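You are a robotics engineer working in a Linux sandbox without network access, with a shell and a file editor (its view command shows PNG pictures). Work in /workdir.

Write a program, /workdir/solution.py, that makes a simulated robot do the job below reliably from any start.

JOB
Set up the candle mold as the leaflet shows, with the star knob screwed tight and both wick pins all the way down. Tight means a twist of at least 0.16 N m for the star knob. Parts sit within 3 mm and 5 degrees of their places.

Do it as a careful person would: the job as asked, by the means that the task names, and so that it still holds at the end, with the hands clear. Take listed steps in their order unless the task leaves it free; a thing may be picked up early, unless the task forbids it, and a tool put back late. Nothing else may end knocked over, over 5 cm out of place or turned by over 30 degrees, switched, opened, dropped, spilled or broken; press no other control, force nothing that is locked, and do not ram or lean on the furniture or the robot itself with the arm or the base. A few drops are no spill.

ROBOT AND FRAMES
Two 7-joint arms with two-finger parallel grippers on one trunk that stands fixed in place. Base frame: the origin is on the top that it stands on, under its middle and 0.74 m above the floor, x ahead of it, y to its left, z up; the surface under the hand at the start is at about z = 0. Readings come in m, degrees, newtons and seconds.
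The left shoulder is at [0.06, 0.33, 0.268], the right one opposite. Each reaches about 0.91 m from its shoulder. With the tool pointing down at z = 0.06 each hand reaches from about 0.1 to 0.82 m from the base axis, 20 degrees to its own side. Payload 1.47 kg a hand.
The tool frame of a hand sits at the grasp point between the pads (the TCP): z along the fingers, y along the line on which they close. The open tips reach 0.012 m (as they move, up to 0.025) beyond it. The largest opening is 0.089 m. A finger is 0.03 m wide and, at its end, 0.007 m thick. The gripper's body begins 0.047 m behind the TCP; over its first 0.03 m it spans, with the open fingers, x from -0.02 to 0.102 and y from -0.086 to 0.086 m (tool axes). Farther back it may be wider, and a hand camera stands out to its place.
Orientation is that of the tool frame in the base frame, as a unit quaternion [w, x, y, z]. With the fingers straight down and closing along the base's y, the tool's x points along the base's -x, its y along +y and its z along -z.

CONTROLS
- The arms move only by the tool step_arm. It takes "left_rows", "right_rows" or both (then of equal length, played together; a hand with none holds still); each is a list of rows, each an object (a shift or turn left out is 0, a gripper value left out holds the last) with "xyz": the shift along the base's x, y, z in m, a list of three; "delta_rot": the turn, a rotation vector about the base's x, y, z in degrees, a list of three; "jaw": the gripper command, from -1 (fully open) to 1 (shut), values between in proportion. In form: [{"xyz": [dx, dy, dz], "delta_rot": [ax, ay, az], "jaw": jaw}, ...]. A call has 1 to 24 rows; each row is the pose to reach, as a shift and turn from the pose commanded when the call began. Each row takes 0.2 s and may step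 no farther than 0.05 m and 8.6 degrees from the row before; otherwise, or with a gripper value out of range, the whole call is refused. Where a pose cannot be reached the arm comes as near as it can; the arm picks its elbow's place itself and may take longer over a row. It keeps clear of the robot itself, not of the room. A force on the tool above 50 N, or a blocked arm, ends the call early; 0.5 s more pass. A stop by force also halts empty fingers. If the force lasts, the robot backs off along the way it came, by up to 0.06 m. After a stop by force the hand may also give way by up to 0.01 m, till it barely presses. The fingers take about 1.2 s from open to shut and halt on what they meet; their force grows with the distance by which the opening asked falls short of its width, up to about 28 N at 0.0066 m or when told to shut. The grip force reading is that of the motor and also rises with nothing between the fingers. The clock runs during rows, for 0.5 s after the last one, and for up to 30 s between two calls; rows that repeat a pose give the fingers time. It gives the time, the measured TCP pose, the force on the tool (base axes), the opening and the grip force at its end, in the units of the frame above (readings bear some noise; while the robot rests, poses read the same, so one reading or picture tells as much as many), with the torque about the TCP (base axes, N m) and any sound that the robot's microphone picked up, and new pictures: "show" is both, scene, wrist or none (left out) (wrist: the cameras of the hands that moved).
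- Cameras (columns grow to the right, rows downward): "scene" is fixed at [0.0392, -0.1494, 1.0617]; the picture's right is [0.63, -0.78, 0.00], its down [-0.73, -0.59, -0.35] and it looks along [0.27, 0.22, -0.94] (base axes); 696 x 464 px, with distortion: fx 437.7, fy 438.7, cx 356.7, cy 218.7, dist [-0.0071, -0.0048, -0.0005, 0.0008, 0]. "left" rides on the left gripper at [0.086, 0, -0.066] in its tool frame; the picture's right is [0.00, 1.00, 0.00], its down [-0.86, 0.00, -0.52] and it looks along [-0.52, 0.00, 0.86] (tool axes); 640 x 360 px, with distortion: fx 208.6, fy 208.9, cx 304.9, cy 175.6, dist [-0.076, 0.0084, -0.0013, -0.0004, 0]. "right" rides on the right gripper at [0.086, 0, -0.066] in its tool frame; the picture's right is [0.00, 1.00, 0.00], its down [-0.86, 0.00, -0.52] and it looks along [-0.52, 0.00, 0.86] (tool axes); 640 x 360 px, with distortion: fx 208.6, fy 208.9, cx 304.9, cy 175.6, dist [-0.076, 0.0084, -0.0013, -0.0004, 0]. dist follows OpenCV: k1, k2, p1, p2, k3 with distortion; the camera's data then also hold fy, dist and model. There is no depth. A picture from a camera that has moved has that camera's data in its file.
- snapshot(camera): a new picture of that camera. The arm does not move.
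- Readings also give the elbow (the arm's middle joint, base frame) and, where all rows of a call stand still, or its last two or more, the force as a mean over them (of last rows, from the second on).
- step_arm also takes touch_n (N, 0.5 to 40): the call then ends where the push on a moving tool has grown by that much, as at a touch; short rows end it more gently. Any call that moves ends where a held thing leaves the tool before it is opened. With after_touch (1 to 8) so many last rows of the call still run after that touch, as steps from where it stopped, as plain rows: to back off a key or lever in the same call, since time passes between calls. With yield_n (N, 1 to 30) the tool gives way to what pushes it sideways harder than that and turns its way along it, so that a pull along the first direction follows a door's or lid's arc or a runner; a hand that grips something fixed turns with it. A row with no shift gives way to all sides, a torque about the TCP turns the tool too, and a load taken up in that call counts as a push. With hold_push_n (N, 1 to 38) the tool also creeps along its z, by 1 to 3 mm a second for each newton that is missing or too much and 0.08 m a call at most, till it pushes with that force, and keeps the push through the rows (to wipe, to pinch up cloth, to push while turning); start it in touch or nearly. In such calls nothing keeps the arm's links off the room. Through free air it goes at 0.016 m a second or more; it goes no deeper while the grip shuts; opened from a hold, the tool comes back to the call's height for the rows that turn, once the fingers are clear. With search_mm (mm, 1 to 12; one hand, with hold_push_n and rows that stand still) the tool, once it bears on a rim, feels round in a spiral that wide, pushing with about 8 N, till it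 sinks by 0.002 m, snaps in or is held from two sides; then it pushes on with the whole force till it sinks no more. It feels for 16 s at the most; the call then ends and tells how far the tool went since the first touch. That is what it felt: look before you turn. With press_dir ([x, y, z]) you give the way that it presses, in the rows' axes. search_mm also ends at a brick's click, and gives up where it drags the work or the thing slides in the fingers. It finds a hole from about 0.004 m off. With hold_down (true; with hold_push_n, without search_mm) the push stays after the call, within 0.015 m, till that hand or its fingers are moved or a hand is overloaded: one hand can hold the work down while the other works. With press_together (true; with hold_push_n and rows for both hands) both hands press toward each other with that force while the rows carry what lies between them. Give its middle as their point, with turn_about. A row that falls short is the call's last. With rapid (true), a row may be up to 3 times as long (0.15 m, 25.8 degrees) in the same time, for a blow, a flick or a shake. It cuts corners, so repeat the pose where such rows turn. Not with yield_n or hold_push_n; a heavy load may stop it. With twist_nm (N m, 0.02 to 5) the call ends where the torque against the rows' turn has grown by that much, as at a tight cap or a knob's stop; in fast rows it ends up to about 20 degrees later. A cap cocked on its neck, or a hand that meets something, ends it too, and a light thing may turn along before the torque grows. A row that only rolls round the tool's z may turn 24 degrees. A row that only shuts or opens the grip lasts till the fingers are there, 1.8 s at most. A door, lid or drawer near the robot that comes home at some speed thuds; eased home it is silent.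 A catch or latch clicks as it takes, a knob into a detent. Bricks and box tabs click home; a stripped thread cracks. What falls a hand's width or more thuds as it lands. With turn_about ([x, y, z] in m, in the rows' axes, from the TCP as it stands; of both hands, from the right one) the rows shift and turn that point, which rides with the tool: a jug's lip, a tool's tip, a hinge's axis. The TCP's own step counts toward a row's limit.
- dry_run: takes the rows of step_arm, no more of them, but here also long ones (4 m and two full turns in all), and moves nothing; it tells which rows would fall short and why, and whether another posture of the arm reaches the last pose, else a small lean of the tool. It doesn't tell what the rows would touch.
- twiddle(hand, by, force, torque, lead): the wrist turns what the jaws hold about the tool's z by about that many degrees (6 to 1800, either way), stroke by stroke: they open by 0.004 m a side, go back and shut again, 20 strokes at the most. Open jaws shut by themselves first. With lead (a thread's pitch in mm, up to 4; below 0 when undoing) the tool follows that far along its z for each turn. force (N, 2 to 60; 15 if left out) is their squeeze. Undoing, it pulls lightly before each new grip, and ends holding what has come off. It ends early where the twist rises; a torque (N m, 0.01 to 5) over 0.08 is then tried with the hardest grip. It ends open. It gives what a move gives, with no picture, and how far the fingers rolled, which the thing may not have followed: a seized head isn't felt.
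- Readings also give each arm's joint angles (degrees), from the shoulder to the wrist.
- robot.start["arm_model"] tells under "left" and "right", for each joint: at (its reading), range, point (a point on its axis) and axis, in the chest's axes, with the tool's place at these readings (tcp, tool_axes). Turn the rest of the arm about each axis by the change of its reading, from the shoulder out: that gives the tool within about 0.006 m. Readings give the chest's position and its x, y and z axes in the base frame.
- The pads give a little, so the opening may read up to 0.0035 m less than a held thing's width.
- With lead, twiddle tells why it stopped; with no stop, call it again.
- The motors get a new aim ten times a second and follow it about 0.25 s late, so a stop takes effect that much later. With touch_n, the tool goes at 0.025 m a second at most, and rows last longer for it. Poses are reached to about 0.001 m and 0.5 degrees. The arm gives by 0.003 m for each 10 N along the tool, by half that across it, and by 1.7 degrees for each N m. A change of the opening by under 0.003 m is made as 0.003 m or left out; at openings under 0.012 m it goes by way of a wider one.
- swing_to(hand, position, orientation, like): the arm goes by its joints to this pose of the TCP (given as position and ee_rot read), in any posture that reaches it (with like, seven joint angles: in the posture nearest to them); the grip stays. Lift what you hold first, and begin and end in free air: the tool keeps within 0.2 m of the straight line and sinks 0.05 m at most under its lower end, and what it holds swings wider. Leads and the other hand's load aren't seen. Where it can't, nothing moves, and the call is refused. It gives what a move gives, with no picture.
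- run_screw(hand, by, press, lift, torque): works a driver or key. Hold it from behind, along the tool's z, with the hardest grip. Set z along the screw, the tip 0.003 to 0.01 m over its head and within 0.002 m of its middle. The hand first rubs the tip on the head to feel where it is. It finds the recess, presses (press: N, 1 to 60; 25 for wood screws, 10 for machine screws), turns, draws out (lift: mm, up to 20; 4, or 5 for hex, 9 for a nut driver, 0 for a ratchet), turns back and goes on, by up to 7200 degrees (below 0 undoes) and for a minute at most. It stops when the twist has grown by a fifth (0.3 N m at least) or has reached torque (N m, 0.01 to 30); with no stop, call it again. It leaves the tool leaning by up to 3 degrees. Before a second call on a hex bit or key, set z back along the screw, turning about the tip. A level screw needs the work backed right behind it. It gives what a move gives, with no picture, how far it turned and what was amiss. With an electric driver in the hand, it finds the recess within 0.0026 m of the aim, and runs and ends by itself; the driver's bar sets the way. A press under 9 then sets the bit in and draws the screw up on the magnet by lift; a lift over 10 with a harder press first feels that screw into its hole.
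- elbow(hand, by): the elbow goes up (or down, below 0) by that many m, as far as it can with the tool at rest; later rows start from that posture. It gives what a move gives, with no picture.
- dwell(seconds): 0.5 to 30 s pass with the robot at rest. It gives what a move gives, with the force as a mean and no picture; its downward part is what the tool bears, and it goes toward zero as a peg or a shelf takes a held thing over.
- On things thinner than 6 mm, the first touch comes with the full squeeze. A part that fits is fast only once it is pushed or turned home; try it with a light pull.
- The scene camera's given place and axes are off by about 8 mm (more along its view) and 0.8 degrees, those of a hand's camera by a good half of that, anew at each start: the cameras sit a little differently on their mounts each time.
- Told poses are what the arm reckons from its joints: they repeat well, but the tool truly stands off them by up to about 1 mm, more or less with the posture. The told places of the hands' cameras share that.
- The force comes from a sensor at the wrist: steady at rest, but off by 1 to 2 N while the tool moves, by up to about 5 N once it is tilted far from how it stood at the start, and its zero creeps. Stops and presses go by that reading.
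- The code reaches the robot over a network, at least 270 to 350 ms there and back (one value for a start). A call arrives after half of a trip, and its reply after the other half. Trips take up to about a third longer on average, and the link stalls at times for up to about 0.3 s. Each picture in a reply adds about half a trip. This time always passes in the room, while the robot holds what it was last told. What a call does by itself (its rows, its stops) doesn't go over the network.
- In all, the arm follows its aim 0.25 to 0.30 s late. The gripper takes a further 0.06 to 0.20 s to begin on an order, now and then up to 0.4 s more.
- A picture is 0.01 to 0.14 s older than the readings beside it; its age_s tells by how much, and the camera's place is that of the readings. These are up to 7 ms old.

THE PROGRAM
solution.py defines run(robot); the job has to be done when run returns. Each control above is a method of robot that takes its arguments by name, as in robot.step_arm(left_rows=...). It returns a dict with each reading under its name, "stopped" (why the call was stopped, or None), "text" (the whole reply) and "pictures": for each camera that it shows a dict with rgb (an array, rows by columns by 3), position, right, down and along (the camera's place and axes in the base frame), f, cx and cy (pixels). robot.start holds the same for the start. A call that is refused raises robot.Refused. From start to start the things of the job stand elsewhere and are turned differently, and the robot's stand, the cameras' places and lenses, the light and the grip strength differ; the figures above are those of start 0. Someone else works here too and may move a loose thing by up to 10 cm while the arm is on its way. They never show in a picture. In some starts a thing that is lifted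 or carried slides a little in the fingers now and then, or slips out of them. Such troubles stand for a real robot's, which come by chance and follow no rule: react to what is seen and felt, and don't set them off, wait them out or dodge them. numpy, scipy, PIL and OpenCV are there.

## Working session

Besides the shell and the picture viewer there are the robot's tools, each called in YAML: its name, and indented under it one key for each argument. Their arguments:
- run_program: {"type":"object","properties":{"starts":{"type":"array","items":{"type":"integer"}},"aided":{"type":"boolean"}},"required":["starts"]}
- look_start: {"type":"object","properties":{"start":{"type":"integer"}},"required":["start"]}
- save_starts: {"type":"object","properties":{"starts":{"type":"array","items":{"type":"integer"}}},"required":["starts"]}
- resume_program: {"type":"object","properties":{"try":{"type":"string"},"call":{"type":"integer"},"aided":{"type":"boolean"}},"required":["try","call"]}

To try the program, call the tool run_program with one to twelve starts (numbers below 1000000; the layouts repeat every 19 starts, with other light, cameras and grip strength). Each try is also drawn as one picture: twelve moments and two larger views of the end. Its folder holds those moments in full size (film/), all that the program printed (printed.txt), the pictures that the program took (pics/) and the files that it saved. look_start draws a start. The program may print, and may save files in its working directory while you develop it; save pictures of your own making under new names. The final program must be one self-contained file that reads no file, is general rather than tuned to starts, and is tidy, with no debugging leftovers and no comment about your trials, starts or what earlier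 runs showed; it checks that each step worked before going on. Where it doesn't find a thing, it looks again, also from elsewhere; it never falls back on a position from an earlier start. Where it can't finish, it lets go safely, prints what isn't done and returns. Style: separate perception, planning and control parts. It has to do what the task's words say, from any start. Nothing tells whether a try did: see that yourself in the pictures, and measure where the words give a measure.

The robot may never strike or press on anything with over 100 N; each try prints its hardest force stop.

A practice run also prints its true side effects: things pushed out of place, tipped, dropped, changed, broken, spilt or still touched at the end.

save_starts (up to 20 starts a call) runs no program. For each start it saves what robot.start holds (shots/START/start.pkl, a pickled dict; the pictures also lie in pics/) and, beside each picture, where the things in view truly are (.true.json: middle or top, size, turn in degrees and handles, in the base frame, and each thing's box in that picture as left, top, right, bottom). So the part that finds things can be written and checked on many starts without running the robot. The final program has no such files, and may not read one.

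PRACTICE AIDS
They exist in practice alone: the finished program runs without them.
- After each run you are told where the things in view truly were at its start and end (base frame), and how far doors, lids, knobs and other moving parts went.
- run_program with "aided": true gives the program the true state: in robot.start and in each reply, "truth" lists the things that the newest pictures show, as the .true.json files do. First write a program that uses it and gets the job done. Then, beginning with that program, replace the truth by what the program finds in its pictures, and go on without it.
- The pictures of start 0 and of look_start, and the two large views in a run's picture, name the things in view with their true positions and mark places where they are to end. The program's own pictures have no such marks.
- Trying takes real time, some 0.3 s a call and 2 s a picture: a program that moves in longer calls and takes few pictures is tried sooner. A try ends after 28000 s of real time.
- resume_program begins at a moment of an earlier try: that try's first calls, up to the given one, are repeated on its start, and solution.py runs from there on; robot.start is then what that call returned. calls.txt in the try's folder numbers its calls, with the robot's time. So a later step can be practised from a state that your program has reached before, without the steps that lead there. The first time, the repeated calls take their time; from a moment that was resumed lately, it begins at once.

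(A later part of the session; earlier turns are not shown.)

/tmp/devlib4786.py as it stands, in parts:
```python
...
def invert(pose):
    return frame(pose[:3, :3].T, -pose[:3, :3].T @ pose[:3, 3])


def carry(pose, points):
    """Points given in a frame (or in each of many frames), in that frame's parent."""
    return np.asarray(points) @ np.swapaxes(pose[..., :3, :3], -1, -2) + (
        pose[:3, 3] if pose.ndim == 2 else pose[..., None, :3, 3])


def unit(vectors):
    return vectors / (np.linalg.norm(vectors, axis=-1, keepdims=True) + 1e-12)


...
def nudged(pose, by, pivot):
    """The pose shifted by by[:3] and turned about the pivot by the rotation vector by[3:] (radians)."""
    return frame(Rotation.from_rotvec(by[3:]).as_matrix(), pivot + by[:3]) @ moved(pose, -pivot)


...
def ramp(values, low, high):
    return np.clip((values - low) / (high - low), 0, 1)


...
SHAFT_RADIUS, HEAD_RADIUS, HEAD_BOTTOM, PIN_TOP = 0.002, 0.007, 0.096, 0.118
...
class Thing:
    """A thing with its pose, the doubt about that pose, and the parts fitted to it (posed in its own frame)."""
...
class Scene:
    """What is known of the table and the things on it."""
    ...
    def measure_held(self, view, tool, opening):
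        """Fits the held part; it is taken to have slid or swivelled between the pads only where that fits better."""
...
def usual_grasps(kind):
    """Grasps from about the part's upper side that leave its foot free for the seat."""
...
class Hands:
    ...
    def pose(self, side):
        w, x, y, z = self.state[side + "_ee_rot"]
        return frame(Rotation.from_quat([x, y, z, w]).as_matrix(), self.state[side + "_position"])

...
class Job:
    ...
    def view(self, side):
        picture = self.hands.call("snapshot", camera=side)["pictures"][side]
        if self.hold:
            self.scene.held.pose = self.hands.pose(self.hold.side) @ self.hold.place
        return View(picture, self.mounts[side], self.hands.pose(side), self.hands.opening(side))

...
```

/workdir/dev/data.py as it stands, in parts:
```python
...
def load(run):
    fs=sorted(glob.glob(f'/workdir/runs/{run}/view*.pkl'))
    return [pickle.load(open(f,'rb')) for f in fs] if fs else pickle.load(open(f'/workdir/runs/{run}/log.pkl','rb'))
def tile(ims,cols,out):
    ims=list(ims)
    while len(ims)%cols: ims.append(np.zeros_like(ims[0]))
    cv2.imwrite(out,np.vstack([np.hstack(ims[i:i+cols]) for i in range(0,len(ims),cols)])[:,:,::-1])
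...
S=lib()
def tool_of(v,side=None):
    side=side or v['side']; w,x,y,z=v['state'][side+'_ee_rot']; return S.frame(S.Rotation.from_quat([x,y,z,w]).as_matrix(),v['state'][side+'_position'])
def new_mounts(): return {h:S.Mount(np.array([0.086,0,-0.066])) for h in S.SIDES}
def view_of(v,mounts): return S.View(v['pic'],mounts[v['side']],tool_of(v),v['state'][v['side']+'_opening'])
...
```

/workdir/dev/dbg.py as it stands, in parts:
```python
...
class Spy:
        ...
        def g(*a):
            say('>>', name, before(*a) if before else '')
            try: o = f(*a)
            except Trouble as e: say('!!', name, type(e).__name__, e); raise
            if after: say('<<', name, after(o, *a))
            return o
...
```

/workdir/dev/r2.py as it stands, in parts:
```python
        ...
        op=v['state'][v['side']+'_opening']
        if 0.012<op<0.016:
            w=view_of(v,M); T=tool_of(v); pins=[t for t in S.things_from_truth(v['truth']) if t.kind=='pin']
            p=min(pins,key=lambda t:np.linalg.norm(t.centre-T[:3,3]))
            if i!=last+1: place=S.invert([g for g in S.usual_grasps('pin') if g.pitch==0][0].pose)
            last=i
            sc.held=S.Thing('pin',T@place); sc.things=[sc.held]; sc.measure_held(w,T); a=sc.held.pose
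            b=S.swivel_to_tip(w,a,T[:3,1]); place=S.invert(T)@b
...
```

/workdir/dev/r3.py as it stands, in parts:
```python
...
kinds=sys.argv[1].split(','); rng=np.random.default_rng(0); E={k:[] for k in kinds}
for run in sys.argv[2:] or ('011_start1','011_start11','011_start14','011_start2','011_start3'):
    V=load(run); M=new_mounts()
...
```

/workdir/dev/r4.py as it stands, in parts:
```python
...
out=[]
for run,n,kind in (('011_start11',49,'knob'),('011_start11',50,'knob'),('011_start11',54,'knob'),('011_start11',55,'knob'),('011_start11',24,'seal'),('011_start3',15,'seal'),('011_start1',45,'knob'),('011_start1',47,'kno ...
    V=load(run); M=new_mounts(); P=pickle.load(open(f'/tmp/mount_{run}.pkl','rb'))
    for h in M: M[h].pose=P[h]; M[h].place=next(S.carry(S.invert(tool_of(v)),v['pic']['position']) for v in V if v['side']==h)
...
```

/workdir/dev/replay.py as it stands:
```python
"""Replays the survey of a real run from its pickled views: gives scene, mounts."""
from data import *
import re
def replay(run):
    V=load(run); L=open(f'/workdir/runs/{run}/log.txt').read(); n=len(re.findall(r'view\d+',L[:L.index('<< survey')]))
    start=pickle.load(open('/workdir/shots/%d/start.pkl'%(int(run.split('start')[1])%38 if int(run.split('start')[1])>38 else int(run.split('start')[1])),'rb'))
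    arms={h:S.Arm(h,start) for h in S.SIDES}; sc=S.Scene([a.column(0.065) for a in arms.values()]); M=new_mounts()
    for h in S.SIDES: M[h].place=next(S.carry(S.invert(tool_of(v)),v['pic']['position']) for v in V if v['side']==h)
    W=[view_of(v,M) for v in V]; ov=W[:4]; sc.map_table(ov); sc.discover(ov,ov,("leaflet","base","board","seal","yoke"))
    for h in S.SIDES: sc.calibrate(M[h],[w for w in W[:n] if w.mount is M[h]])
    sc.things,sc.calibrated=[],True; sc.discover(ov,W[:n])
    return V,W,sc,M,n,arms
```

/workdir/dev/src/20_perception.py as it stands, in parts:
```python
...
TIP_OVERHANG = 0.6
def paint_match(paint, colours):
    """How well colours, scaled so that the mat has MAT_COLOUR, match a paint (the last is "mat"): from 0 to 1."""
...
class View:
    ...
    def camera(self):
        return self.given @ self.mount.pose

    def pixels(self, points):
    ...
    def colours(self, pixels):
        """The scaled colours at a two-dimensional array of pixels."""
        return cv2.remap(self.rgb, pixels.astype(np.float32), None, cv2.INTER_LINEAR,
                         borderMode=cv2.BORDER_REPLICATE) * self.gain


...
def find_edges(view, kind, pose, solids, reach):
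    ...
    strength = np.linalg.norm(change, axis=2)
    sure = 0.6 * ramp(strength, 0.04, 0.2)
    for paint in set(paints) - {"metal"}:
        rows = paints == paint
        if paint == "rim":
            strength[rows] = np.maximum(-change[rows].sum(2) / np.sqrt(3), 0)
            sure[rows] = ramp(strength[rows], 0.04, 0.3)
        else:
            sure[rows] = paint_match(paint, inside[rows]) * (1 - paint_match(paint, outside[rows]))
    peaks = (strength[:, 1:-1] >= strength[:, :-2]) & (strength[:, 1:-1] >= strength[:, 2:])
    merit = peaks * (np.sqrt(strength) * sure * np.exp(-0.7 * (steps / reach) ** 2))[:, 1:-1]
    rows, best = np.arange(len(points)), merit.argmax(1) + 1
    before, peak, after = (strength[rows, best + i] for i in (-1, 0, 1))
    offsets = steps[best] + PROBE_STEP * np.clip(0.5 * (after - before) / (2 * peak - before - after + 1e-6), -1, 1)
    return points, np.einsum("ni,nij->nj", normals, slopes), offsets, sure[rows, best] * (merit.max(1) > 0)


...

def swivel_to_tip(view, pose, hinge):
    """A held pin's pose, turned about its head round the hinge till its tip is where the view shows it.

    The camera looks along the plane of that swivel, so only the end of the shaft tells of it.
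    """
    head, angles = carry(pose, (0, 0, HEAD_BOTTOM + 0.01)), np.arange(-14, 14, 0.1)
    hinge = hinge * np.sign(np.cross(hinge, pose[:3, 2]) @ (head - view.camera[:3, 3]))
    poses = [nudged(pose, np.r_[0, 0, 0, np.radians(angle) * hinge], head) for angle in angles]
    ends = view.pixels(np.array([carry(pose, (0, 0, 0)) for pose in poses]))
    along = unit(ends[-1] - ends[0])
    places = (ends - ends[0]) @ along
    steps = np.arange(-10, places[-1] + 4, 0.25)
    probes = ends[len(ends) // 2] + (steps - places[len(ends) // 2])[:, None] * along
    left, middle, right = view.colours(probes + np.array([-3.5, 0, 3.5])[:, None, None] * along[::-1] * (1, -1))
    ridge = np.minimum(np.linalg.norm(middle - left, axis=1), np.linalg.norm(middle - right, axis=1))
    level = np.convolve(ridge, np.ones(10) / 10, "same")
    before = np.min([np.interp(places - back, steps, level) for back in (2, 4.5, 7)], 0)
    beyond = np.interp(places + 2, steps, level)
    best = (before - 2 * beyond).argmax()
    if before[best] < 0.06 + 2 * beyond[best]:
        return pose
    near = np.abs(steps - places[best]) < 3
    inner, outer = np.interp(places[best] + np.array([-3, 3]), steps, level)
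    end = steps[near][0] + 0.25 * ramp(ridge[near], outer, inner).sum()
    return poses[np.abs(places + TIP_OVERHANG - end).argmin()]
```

```bash
cd /workdir/dev && cat p13.py; cat p11.py
```

```text
from p11 import *
import re
def cen(u,truth):
    T=[t for t in S.things_from_truth(truth) if t.kind==u.kind]
    d=[S.carry(u.pose,[0,0,t.height/2])-t.centre for t in T]
    return min(d,key=np.linalg.norm)*1000
f=lambda v:'['+' '.join('%.1f'%x for x in v)+']'
ims=[]
for r in sys.argv[1:]:
    L,M,sc=cached(r); shut=[np.array(eval(m)) for m in re.findall(r'shut \S+ (\[.*?\])',open(f'/workdir/runs/{r}/printed.txt').read())]
    base=sc.of_kind('base')[0]
    for v in L:
        if v['tag'] in('survey','cal'): continue
        V=view_of(v,M); kind,tag=v['tag'].split(); tool=tool_of(v); focus=tool[:3,3]; t0=time.time()
        if tag in('hover','near'):
            tgt=min(sc.of_kind(kind),key=lambda t:np.linalg.norm((t.middle-focus)[:2]))
            far=sc.update([prev,V] if tag=='near' else [V],tgt.middle,tgt); prev=V
            if tag=='near':
                load=S.invert(S.frame(tool[:3,:3],shut.pop(0)))@tgt.pose; out=f'{kind} near {f(cen(tgt,v["truth"]))}'
            if far>0.004: print('far',far,v['tag'])
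        elif tag in('over','above','touched'):
            sc.held=tgt; tgt.pose=tool@load; ok=sc.measure_held(V,tool); d=(S.invert(tool)@tgt.pose)[:3,3]-load[:3,3]
            out+=f'\n    {tag} hand {sc.shares[tgt]:.2f} d{f(d*1000)} tilt {tgt.tilt:.1f} err{f(cen(tgt,v["truth"]))}'
            if tag=='above': ims.append((V,[S.Thing(tgt.kind,tgt.pose),S.Thing('base',base.pose,fitted=list(base.fitted))]))
            far=sc.update([V],base.middle,base); out+=f' | mold {sc.shares[base]:.2f} far {far*1000:.1f} err{f(cen(base,v["truth"]))}'
            if tag=='above': ims[-1][1][1].pose=base.pose
            for p in base.fitted:
                if p.kind=={'tube':'seal','pin':'yoke','knob':'yoke','yoke':'tube'}.get(kind):
                    sh=sc.measure_on(base,p,V,0.0007); out+=f' {p.kind} {sh and round(sh,2)} {f(cen(S.Thing(p.kind,base.pose@p.pose),v["truth"]))}'
        elif tag=='released':
            sc.held=None; sc.things.remove(tgt); local=S.invert(base.pose)@tgt.pose; end=0 if kind in('yoke','knob') else np.sign(local[0,3]); seat=S.seat_of(kind,end)
            p=S.Thing(kind,S.nearest_twin(kind,seat,local) if kind!='knob' else seat@S.spin('z',S.heading(tool)-S.heading(base.pose))); base.fitted.append(p)
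            far=sc.update([V],base.middle,base); sh=sc.measure_on(base,p,V,0.002)
            out+=f'\n    released mold {sc.shares[base]:.2f} part {sh and round(sh,2)} off {f((p.pose[:3,3]-seat[:3,3])*1000)} tilt {p.tilt:.1f}'; print(out)
tile([draw(V,T,2)[40:300,160:480] for V,T in ims[:8]],4,'/tmp/a.png')
from p7 import *
import collections,os
def cached(r):
    f=f'/tmp/sc_{r}.pkl'
    if not os.path.exists(f): L,M,sc=survey(r,False); pickle.dump((M,sc),open(f,'wb'))
    return (load(r),)+pickle.load(open(f,'rb'))
def err(u,truth):
    T=[t for t in S.things_from_truth(truth) if t.kind==u.kind]
    if not T: return 99,0
    d=[np.linalg.norm(S.carry(u.pose,[0,0,t.height/2])-t.centre) if u.kind not in('leaflet','board') else np.linalg.norm(u.pose[:3,3]-t.pose[:3,3]) for t in T]
    return min(d)*1000,T[int(np.argmin(d))].raw['tilt']
if __name__=='__main__':
  true=collections.defaultdict(list); false=collections.defaultdict(list); rng=np.random.default_rng(0)
  for r in sys.argv[1:] or RUNS:
    L,M,sc=cached(r); out=r; prev=None
    for v in L:
        if v['tag'] in('survey','cal'): continue
        V=view_of(v,M); kind,tag=v['tag'].split(); focus=tool_of(v)[:3,3]
        tgt=min(sc.of_kind(kind),key=lambda t:np.linalg.norm((t.middle-focus)[:2]))
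        t0=time.time(); g=sc.refind(tgt,[prev,V] if tag=='near' else [V]); prev=V; sh,g=sc.follow(g,V,tgt); tgt.pose,tgt.doubt=g.pose,g.doubt
        e,tt=err(tgt,v['truth']); out+=f' {kind[:2]}.{tag[0]}:{e:.1f}({sh*100:.0f})'+(f'T{tgt.tilt:.0f}/{tt}' if tgt.tilt>3 or tt>3 else '')
        for t in sc.things:
            if t.kind!='holder' and np.linalg.norm((t.middle-focus)[:2])<0.22 and sc.shows(t,V):
                sh,g=sc.follow(t,V,t); e,_=err(g,v['truth']); name=t.kind+('L' if t.tilt>45 else '')
                if e<5: true[name].append(sh); t.pose,t.doubt=g.pose,g.doubt
                elif e<98: out+=f' !{t.kind}:{e:.0f}({sh*100:.0f})'
                a=rng.uniform(0,6.3); d=rng.uniform(0.015,0.06); f=S.Thing(t.kind,S.nudged(t.pose,np.array([d*np.cos(a),d*np.sin(a),0,0,0,rng.normal()*0.2]),t.middle),t.doubt)
                if sc.shows(f,V) or 1: false[name].append(sc.follow(f,V,t)[0])
    print(out,flush=True)
  for k in true: print(k,len(true[k]),'true',np.percentile(true[k],[0,5,20,50]).round(2),'false',np.percentile(false[k],[50,80,95,100]).round(2))
```

```bash
cd /workdir/dev && export OMP_NUM_THREADS=1 && cat p7.py; python3 - <<'EOF'
p='/workdir/dev/src/20_perception.py'; s=open(p).read()
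s=s.replace('''            sure[rows] = paint_match(paint, inside[rows]) * (1 - paint_match(paint, outside[rows]))
''','''            sure[rows] = paint_match(paint, inside[rows]) * (1 - paint_match(paint, outside[rows]))
        if paint == "slate":  # Its dark sides take on the hue of what they mirror.
            light_in, light_out = inside[rows].max(2), outside[rows].max(2)
            sure[rows] = np.maximum(sure[rows], ramp(light_in, 0.6, 0.45) * ramp(light_out - light_in, 0.1, 0.3))
''')
open(p,'w').write(s)
EOF
python3 r3.py knob
```

```text
from data import *
import time
COL=[S.drum(0.065,0,0.33).at(S.shift(0.06,y)) for y in(-0.33,0.33)]
def report(sc,truth,kinds=S.KIT):
    T=[t for t in S.things_from_truth(truth) if t.kind!='holder']; out=''
    for k in kinds:
        for t in [t for t in T if t.kind==k]:
            c=[u for u in sc.things if u.kind==k]
            cen=lambda u:S.carry(u.pose,[0,0,t.height/2]) if k not in('leaflet','board') else u.pose[:3,3]
            ref=t.centre if k not in('leaflet','board') else t.pose[:3,3]
            if not c: out+=f' {k}:MISSING'; continue
            u=min(c,key=lambda u:np.linalg.norm(cen(u)-ref)); e=np.linalg.norm(cen(u)-ref)*1000; dt=u.tilt-t.raw['tilt']
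            out+=f' {k[:2]}:{e:.1f}'+(f'/T{u.tilt:.0f}vs{t.raw["tilt"]}' if abs(dt)>4 or t.raw['tilt']>4 else '')+'(%d,%d)'%(u.info[0]*100,u.info[1]*100)
        rej=[x.info for x in sc.debug.get(k,[]) if all(np.linalg.norm(x.middle-u.middle)>0.03 for u in sc.of_kind(k))]
        if rej and max(rej)[0]>0.25: out+=' [rej %d,%d]'%(max(rej)[0]*100,max(rej)[1]*100)
    return out
def truth_of(cal):
    tr={}
    for v in cal:
        for t in v['truth']: tr[(t['name'],tuple(t['centre']))]=t
    return list(tr.values())
def survey(r,verbose=True):
    L=load(r); M=new_mounts(); cal=[v for v in L if v['tag'] in('survey','cal')]; sc=S.Scene(COL); over=[]; allv=[]
    over=[view_of(v,M) for v in cal if v['tag']=='survey']; allv=over[:]; t0=time.time()
    sc.map_table(over); sc.discover(over,over,('leaflet','base','board','seal','yoke'))
    if verbose: print(r,'raw %.1fs'%(time.time()-t0),report(sc,truth_of(cal),('leaflet','base')),end='')
    for h in ('left','right'):
        C=[view_of(v,M) for v in cal if v['side']==h and v['tag']=='cal']; allv+=C
        ok=sc.calibrate(M[h],[o for o in over if o.mount is M[h]]+C)
        if verbose: print('  ',h,ok,(M[h].pose[:3,3]*1000).round(1),end='')
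    if verbose: print()
    t0=time.time(); sc.things=[]; sc.calibrated=True; sc.map_table(over); sc.discover(over,allv)
    if verbose: print('     %.1fs'%(time.time()-t0),report(sc,truth_of(cal),('leaflet','tube','pin','knob')),flush=True)
    return L,M,sc
if __name__=='__main__':
    for r in sys.argv[1:] or RUNS+['010_start5','010_start7']: survey(r)
1 45 knob op 32.0 [ 0.1 -0.5  1.3] tilt 0.0 [0.29, 0.68, 0.61, 0.59]
1 46 knob op 32.0 [ 0.1 -0.4  2. ] tilt 0.0 [0.2, 0.5, 0.44, 0.39]
1 47 knob op 32.0 [ 1.  -0.8  1.5] tilt 0.0 [0.5, 0.7, 0.62, 0.57]
11 49 knob op 31.9 [-1.6 -0.2  5.7] tilt 0.0 [0.01, 0.71, 0.65, 0.56]
11 50 knob op 31.9 [ 0.2 -0.1  0.7] tilt 0.0 [0.83, 0.78, 0.68, 0.59]
11 54 knob op 31.9 [-0.2  0.4  0.2] tilt 0.1 [0.87, 0.79, 0.72, 0.63]
11 55 knob op 31.9 [ 0.5 -0.1  0.3] tilt 0.0 [0.8, 0.78, 0.69, 0.6]
11 56 knob op 31.9 [ 0.8  0.6 -0.2] tilt 0.0 [0.86, 0.77, 0.71, 0.6]
14 47 knob op 31.8 [ 0.6 -2.   0.4] tilt 0.0 [0.9, 0.83, 0.74, 0.66]
14 48 knob op 31.8 [-0.3 -0.7  0.6] tilt 0.0 [0.75, 0.75, 0.66, 0.61]
14 49 knob op 31.8 [-0.4 -0.9  1.1] tilt 0.0 [0.46, 0.79, 0.72, 0.64]
knob [ 0.08 -0.42  1.23] [0.68 0.65 1.53]
```

```bash
cd /workdir/dev && export OMP_NUM_THREADS=1 && (timeout 550 python3 p7.py 009_start19 009_start21 009_start22 009_start23 009_start27 > /tmp/o1 2>&1 & timeout 550 python3 p7.py 009_start29 009_start32 009_start35 009_start37 010_start5 010_start7 > /tmp/o2 2>&1; wait); grep -h -o "kn:.*" /tmp/o1 /tmp/o2; tail -3 /tmp/o1
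```

```text
kn:0.6(68,94)
kn:2.0(89,98) [rej 35,37]
kn:1.7(95,98) [rej 52,51]
kn:1.4(85,93) [rej 37,61]
kn:1.7(89,90) [rej 32,32]
kn:2.9(68,94) [rej 27,36]
kn:1.9/T55vs54(83,70) [rej 34,36]
kn:1.4(87,93) [rej 32,38]
kn:1.4/T90vs90(77,71) [rej 28,34]
kn:1.0(77,94)
kn:1.9(92,90) [rej 34,37]
     10.7s  le:1.6(62,67) tu:1.1(63,83) tu:1.7/T91vs90(44,98) pi:0.8(51,91) pi:1.0(52,90) kn:1.4(85,93) [rej 37,61]
009_start27 raw 5.2s  le:2.8(42,89) ba:3.2(72,91) [rej 33,54]   left True [-1.6  0.4  0.6]   right True [1.2 0.5 0.9]
     10.4s  le:1.3(50,89) tu:1.2(70,67) tu:1.5/T89vs90(45,91) pi:0.4(55,92) pi:1.8(49,85) [rej 27,23] kn:1.7(89,90) [rej 32,32]
```

```bash
cd /workdir/dev && export OMP_NUM_THREADS=1 && sed -i 's/sure\[rows\] = np.maximum(sure\[rows\], ramp(light_in, 0.6, 0.45) \* ramp(light_out - light_in, 0.1, 0.3))/sure[rows] = np.maximum(sure[rows], 0.7 * ramp(light_in, 0.6, 0.45) * ramp(light_out - light_in, 0.1, 0.3))/' src/20_perception.py && cat > r5.py <<'EOF'
from replay import *
import matplotlib
EOF
python3 -c "import matplotlib" ; cat > r5.py <<'EOF'
from replay import *
ims=[]
for run,ns in (('011_start1',(51,52,57,58)),('011_start11',(60,61,67,68)),('011_start14',(53,54,59,60,74,88))):
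    V=load(run); M=new_mounts(); P=pickle.load(open(f'/tmp/mount_{run}.pkl','rb'))
    for h in M: M[h].pose=P[h]; M[h].place=next(S.carry(S.invert(tool_of(v)),v['pic']['position']) for v in V if v['side']==h)
    for n in ns:
        v=V[n-1]; w=view_of(v,M); T=tool_of(v); sc=S.Scene([])
        sc.held=S.Thing('pin',T@S.invert([g for g in S.usual_grasps('pin') if g.pitch==0][0].pose)); sc.things=[sc.held]; sc.measure_held(w,T,0.014); a=sc.held.pose
        e=w.pixels(S.carry(a,[[0,0,0],[0,0,0.01]])); al=S.unit(e[0]-e[1]); st=np.arange(-25,20,0.25)
        l,m,r=w.colours(e[0]+st[:,None]*al+np.array([-3.5,0,3.5])[:,None,None]*al[::-1]*(1,-1))
        ridge=np.minimum(np.linalg.norm(m-l,axis=1),np.linalg.norm(m-r,axis=1))
        im=np.full((200,400,3),255,np.uint8); cv2.polylines(im,[np.int32(np.c_[(st+25)*8.8,199-ridge/ridge.max()*170])],False,(0,0,0)); cv2.line(im,(220,0),(220,199),(255,0,0))
        cv2.putText(im,f'{run[9:]}/{n} max {ridge.max():.2f}',(2,14),0,0.5,(0,0,200),1); ims.append(im)
tile(ims,4,'/tmp/a.png')
EOF
python3 r5.py
```

```text
Traceback (most recent call last):
  File "<string>", line 1, in <module>
    import matplotlib
ModuleNotFoundError: No module named 'matplotlib'
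```

View /tmp/a.png

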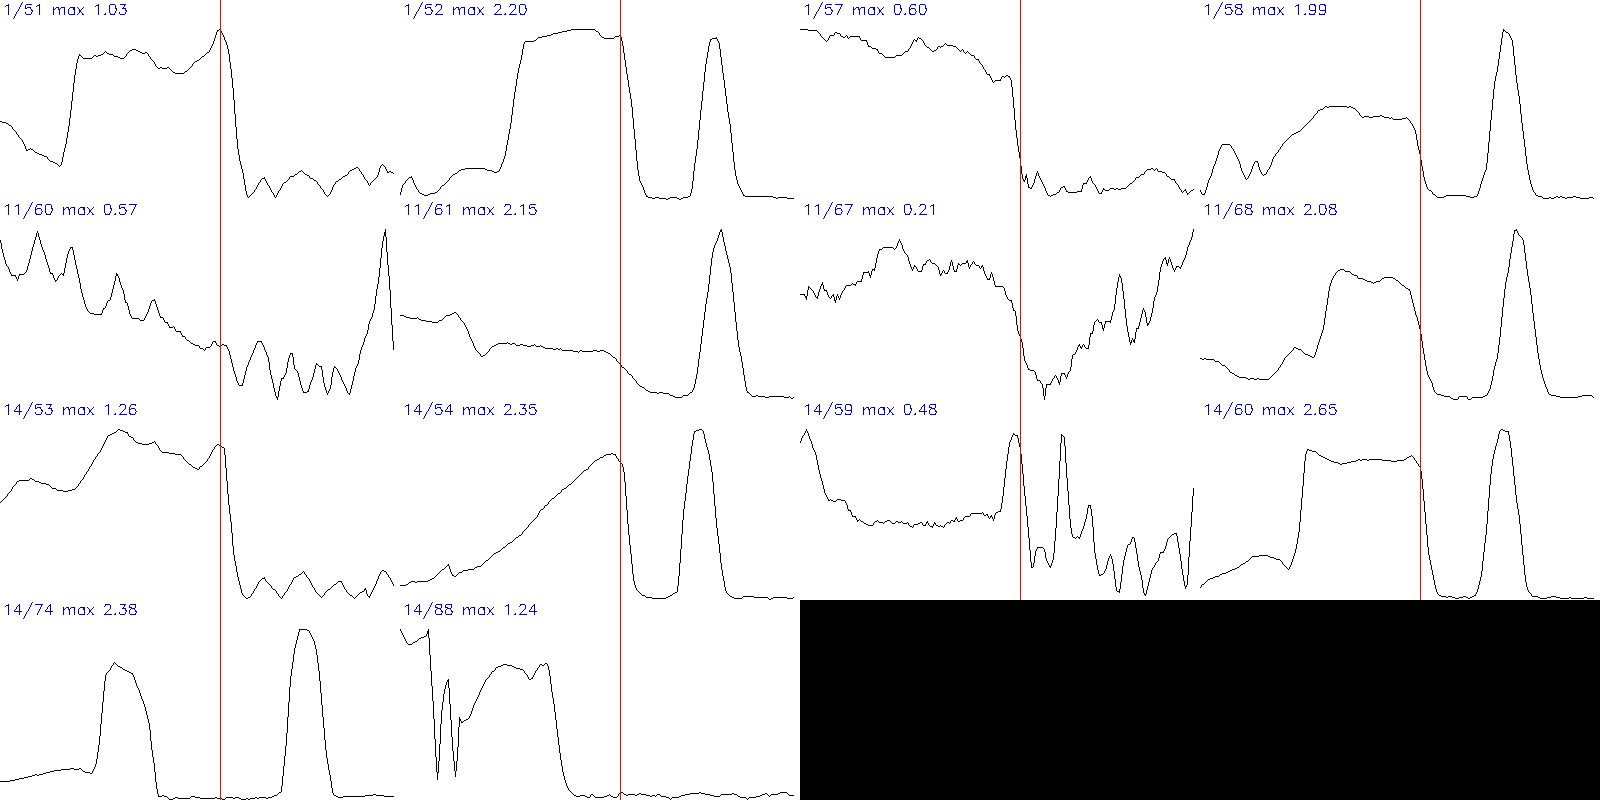

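```bash
cd /workdir/dev && export OMP_NUM_THREADS=1 && python3 - <<'EOF'
p='/workdir/dev/src/20_perception.py'; s=open(p).read()
a=s.index('def swivel_to_tip')
s=s[:a]+'''def swivel_to_tip(view, pose, hinge):
    """A held pin's pose, turned about its head round the hinge till its tip is where the view shows it.

    The camera looks along the plane of that swivel, so only the end of the shaft tells of it.
    """
    head = carry(pose, (0, 0, HEAD_BOTTOM + 0.01))
    hinge = hinge * np.sign(np.cross(hinge, pose[:3, 2]) @ (head - view.camera[:3, 3]))
    poses = np.array([nudged(pose, np.r_[0, 0, 0, np.radians(angle) * hinge], head) for angle in np.arange(-14, 14, 0.1)])
    tips = view.pixels(poses[:, :3, 3])
    along, middle = unit(tips[-1] - tips[0]), tips[len(tips) // 2]
    places = (tips - middle) @ along
    steps = np.arange(places[0] - 12, places[-1] + 5, 0.25)
    beside = np.array([-3.5, 0, 3.5])[:, None, None] * along[::-1] * (1, -1)
    left, centre, right = view.colours(middle + steps[:, None] * along + beside)
    ridge = np.minimum(np.linalg.norm(centre - left, axis=1), np.linalg.norm(centre - right, axis=1))
    level = np.convolve(ridge, np.ones(8) / 8, "same")
    before = np.min([np.interp(places - back, steps, level) for back in range(2, 11)], 0)
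    fall = before / (np.interp(places + 2.5, steps, level) + 0.1)
    if fall.max() < 2:
        return pose
    rough = places[fall > 0.8 * fall.max()].mean()
    near = np.abs(steps - rough) < 3
    inner, outer = np.interp(rough + np.array([-3, 3]), steps, level)
    end = steps[near][0] + 0.25 * ramp(ridge[near], outer, inner).sum()
    return poses[np.abs(places + TIP_OVERHANG - end).argmin()]
'''
open(p,'w').write(s)
EOF
sed -i 's/sc.measure_held(w,T);/sc.measure_held(w,T,op);/; s/if 0.012<op<0.016:/if 0.012<op<0.016 and tool_of(v)[2,3]>0.26:/; s/if i!=last+1: place/if 1: place/' r2.py; python3 r2.py
```

```text
1 51 tipz 144 tip in tool [  0.1   0.1 124.6] [  1.6   0.1 124.6] tilt 1.8 1 err [1.3 0.6 0.5] 
1 52 tipz 146 tip in tool [  0.   -0.1 124. ] [  1.1  -0.1 124. ] tilt 1.0 1 err [ 1.9 -0.3 -0.2] 
1 57 tipz 145 tip in tool [ -0.   -0.  123.9] [ -1.   -0.  123.9] tilt 1.8 2 err [-0.  -0.5  0.4] 
1 58 tipz 144 tip in tool [ -0.   -0.5 124. ] [ -0.6  -0.5 124. ] tilt 0.3 0 err [ 1.3 -1.  -0.5] 
11 60 tipz 145 tip in tool [  0.    1.1 124. ] [  0.    1.1 124. ] tilt 0.7 1 err [-0.8  1.7  0.8] NOT FOUND
11 61 tipz 145 tip in tool [  0.    0.7 124. ] [  0.4   0.7 124. ] tilt 0.2 0 err [-1.2 -0.4  0.6] 
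11 67 tipz 144 tip in tool [  0.    1.2 125.8] [  0.    1.2 125.8] tilt 0.8 1 err [-0.1  1.   1.6] NOT FOUND
11 68 tipz 144 tip in tool [ -0.    0.4 125.8] [ -0.4   0.4 125.8] tilt 0.4 1 err [-1.4  0.5  2.2] 
14 53 tipz 144 tip in tool [  0.    0.  125.4] [  1.    0.  125.3] tilt 1.1 1 err [ 1.2  0.6 -0.4] 
14 54 tipz 146 tip in tool [ -0.    0.3 125.2] [  0.5   0.3 125.2] tilt 0.9 1 err [ 1.4  0.  -1.1] 
14 59 tipz 146 tip in tool [ -0.    0.4 124. ] [ -0.    0.4 124. ] tilt 0.6 2 err [-0.7 -0.   1. ] NOT FOUND
14 60 tipz 145 tip in tool [ -0.    0.3 124. ] [  0.4   0.3 124. ] tilt 0.4 1 err [-1.1 -0.2  2.3] 
14 74 tipz 146 tip in tool [ -0.1  -0.7 124.7] [ -8.9  -0.7 124.3] tilt 4.6 5 err [-0.8  0.2  2.4] 
14 88 tipz 148 tip in tool [-15.1  -0.5 125.7] [-22.9  -0.5 124.3] tilt 11.9 13 err [-0.9  0.1  3.2] 
14 102 tipz 150 tip in tool [  0.   0. 124.] [  0.   0. 124.] tilt 8.0 11 err [12.4  0.2  3.8] NOT FOUND
```

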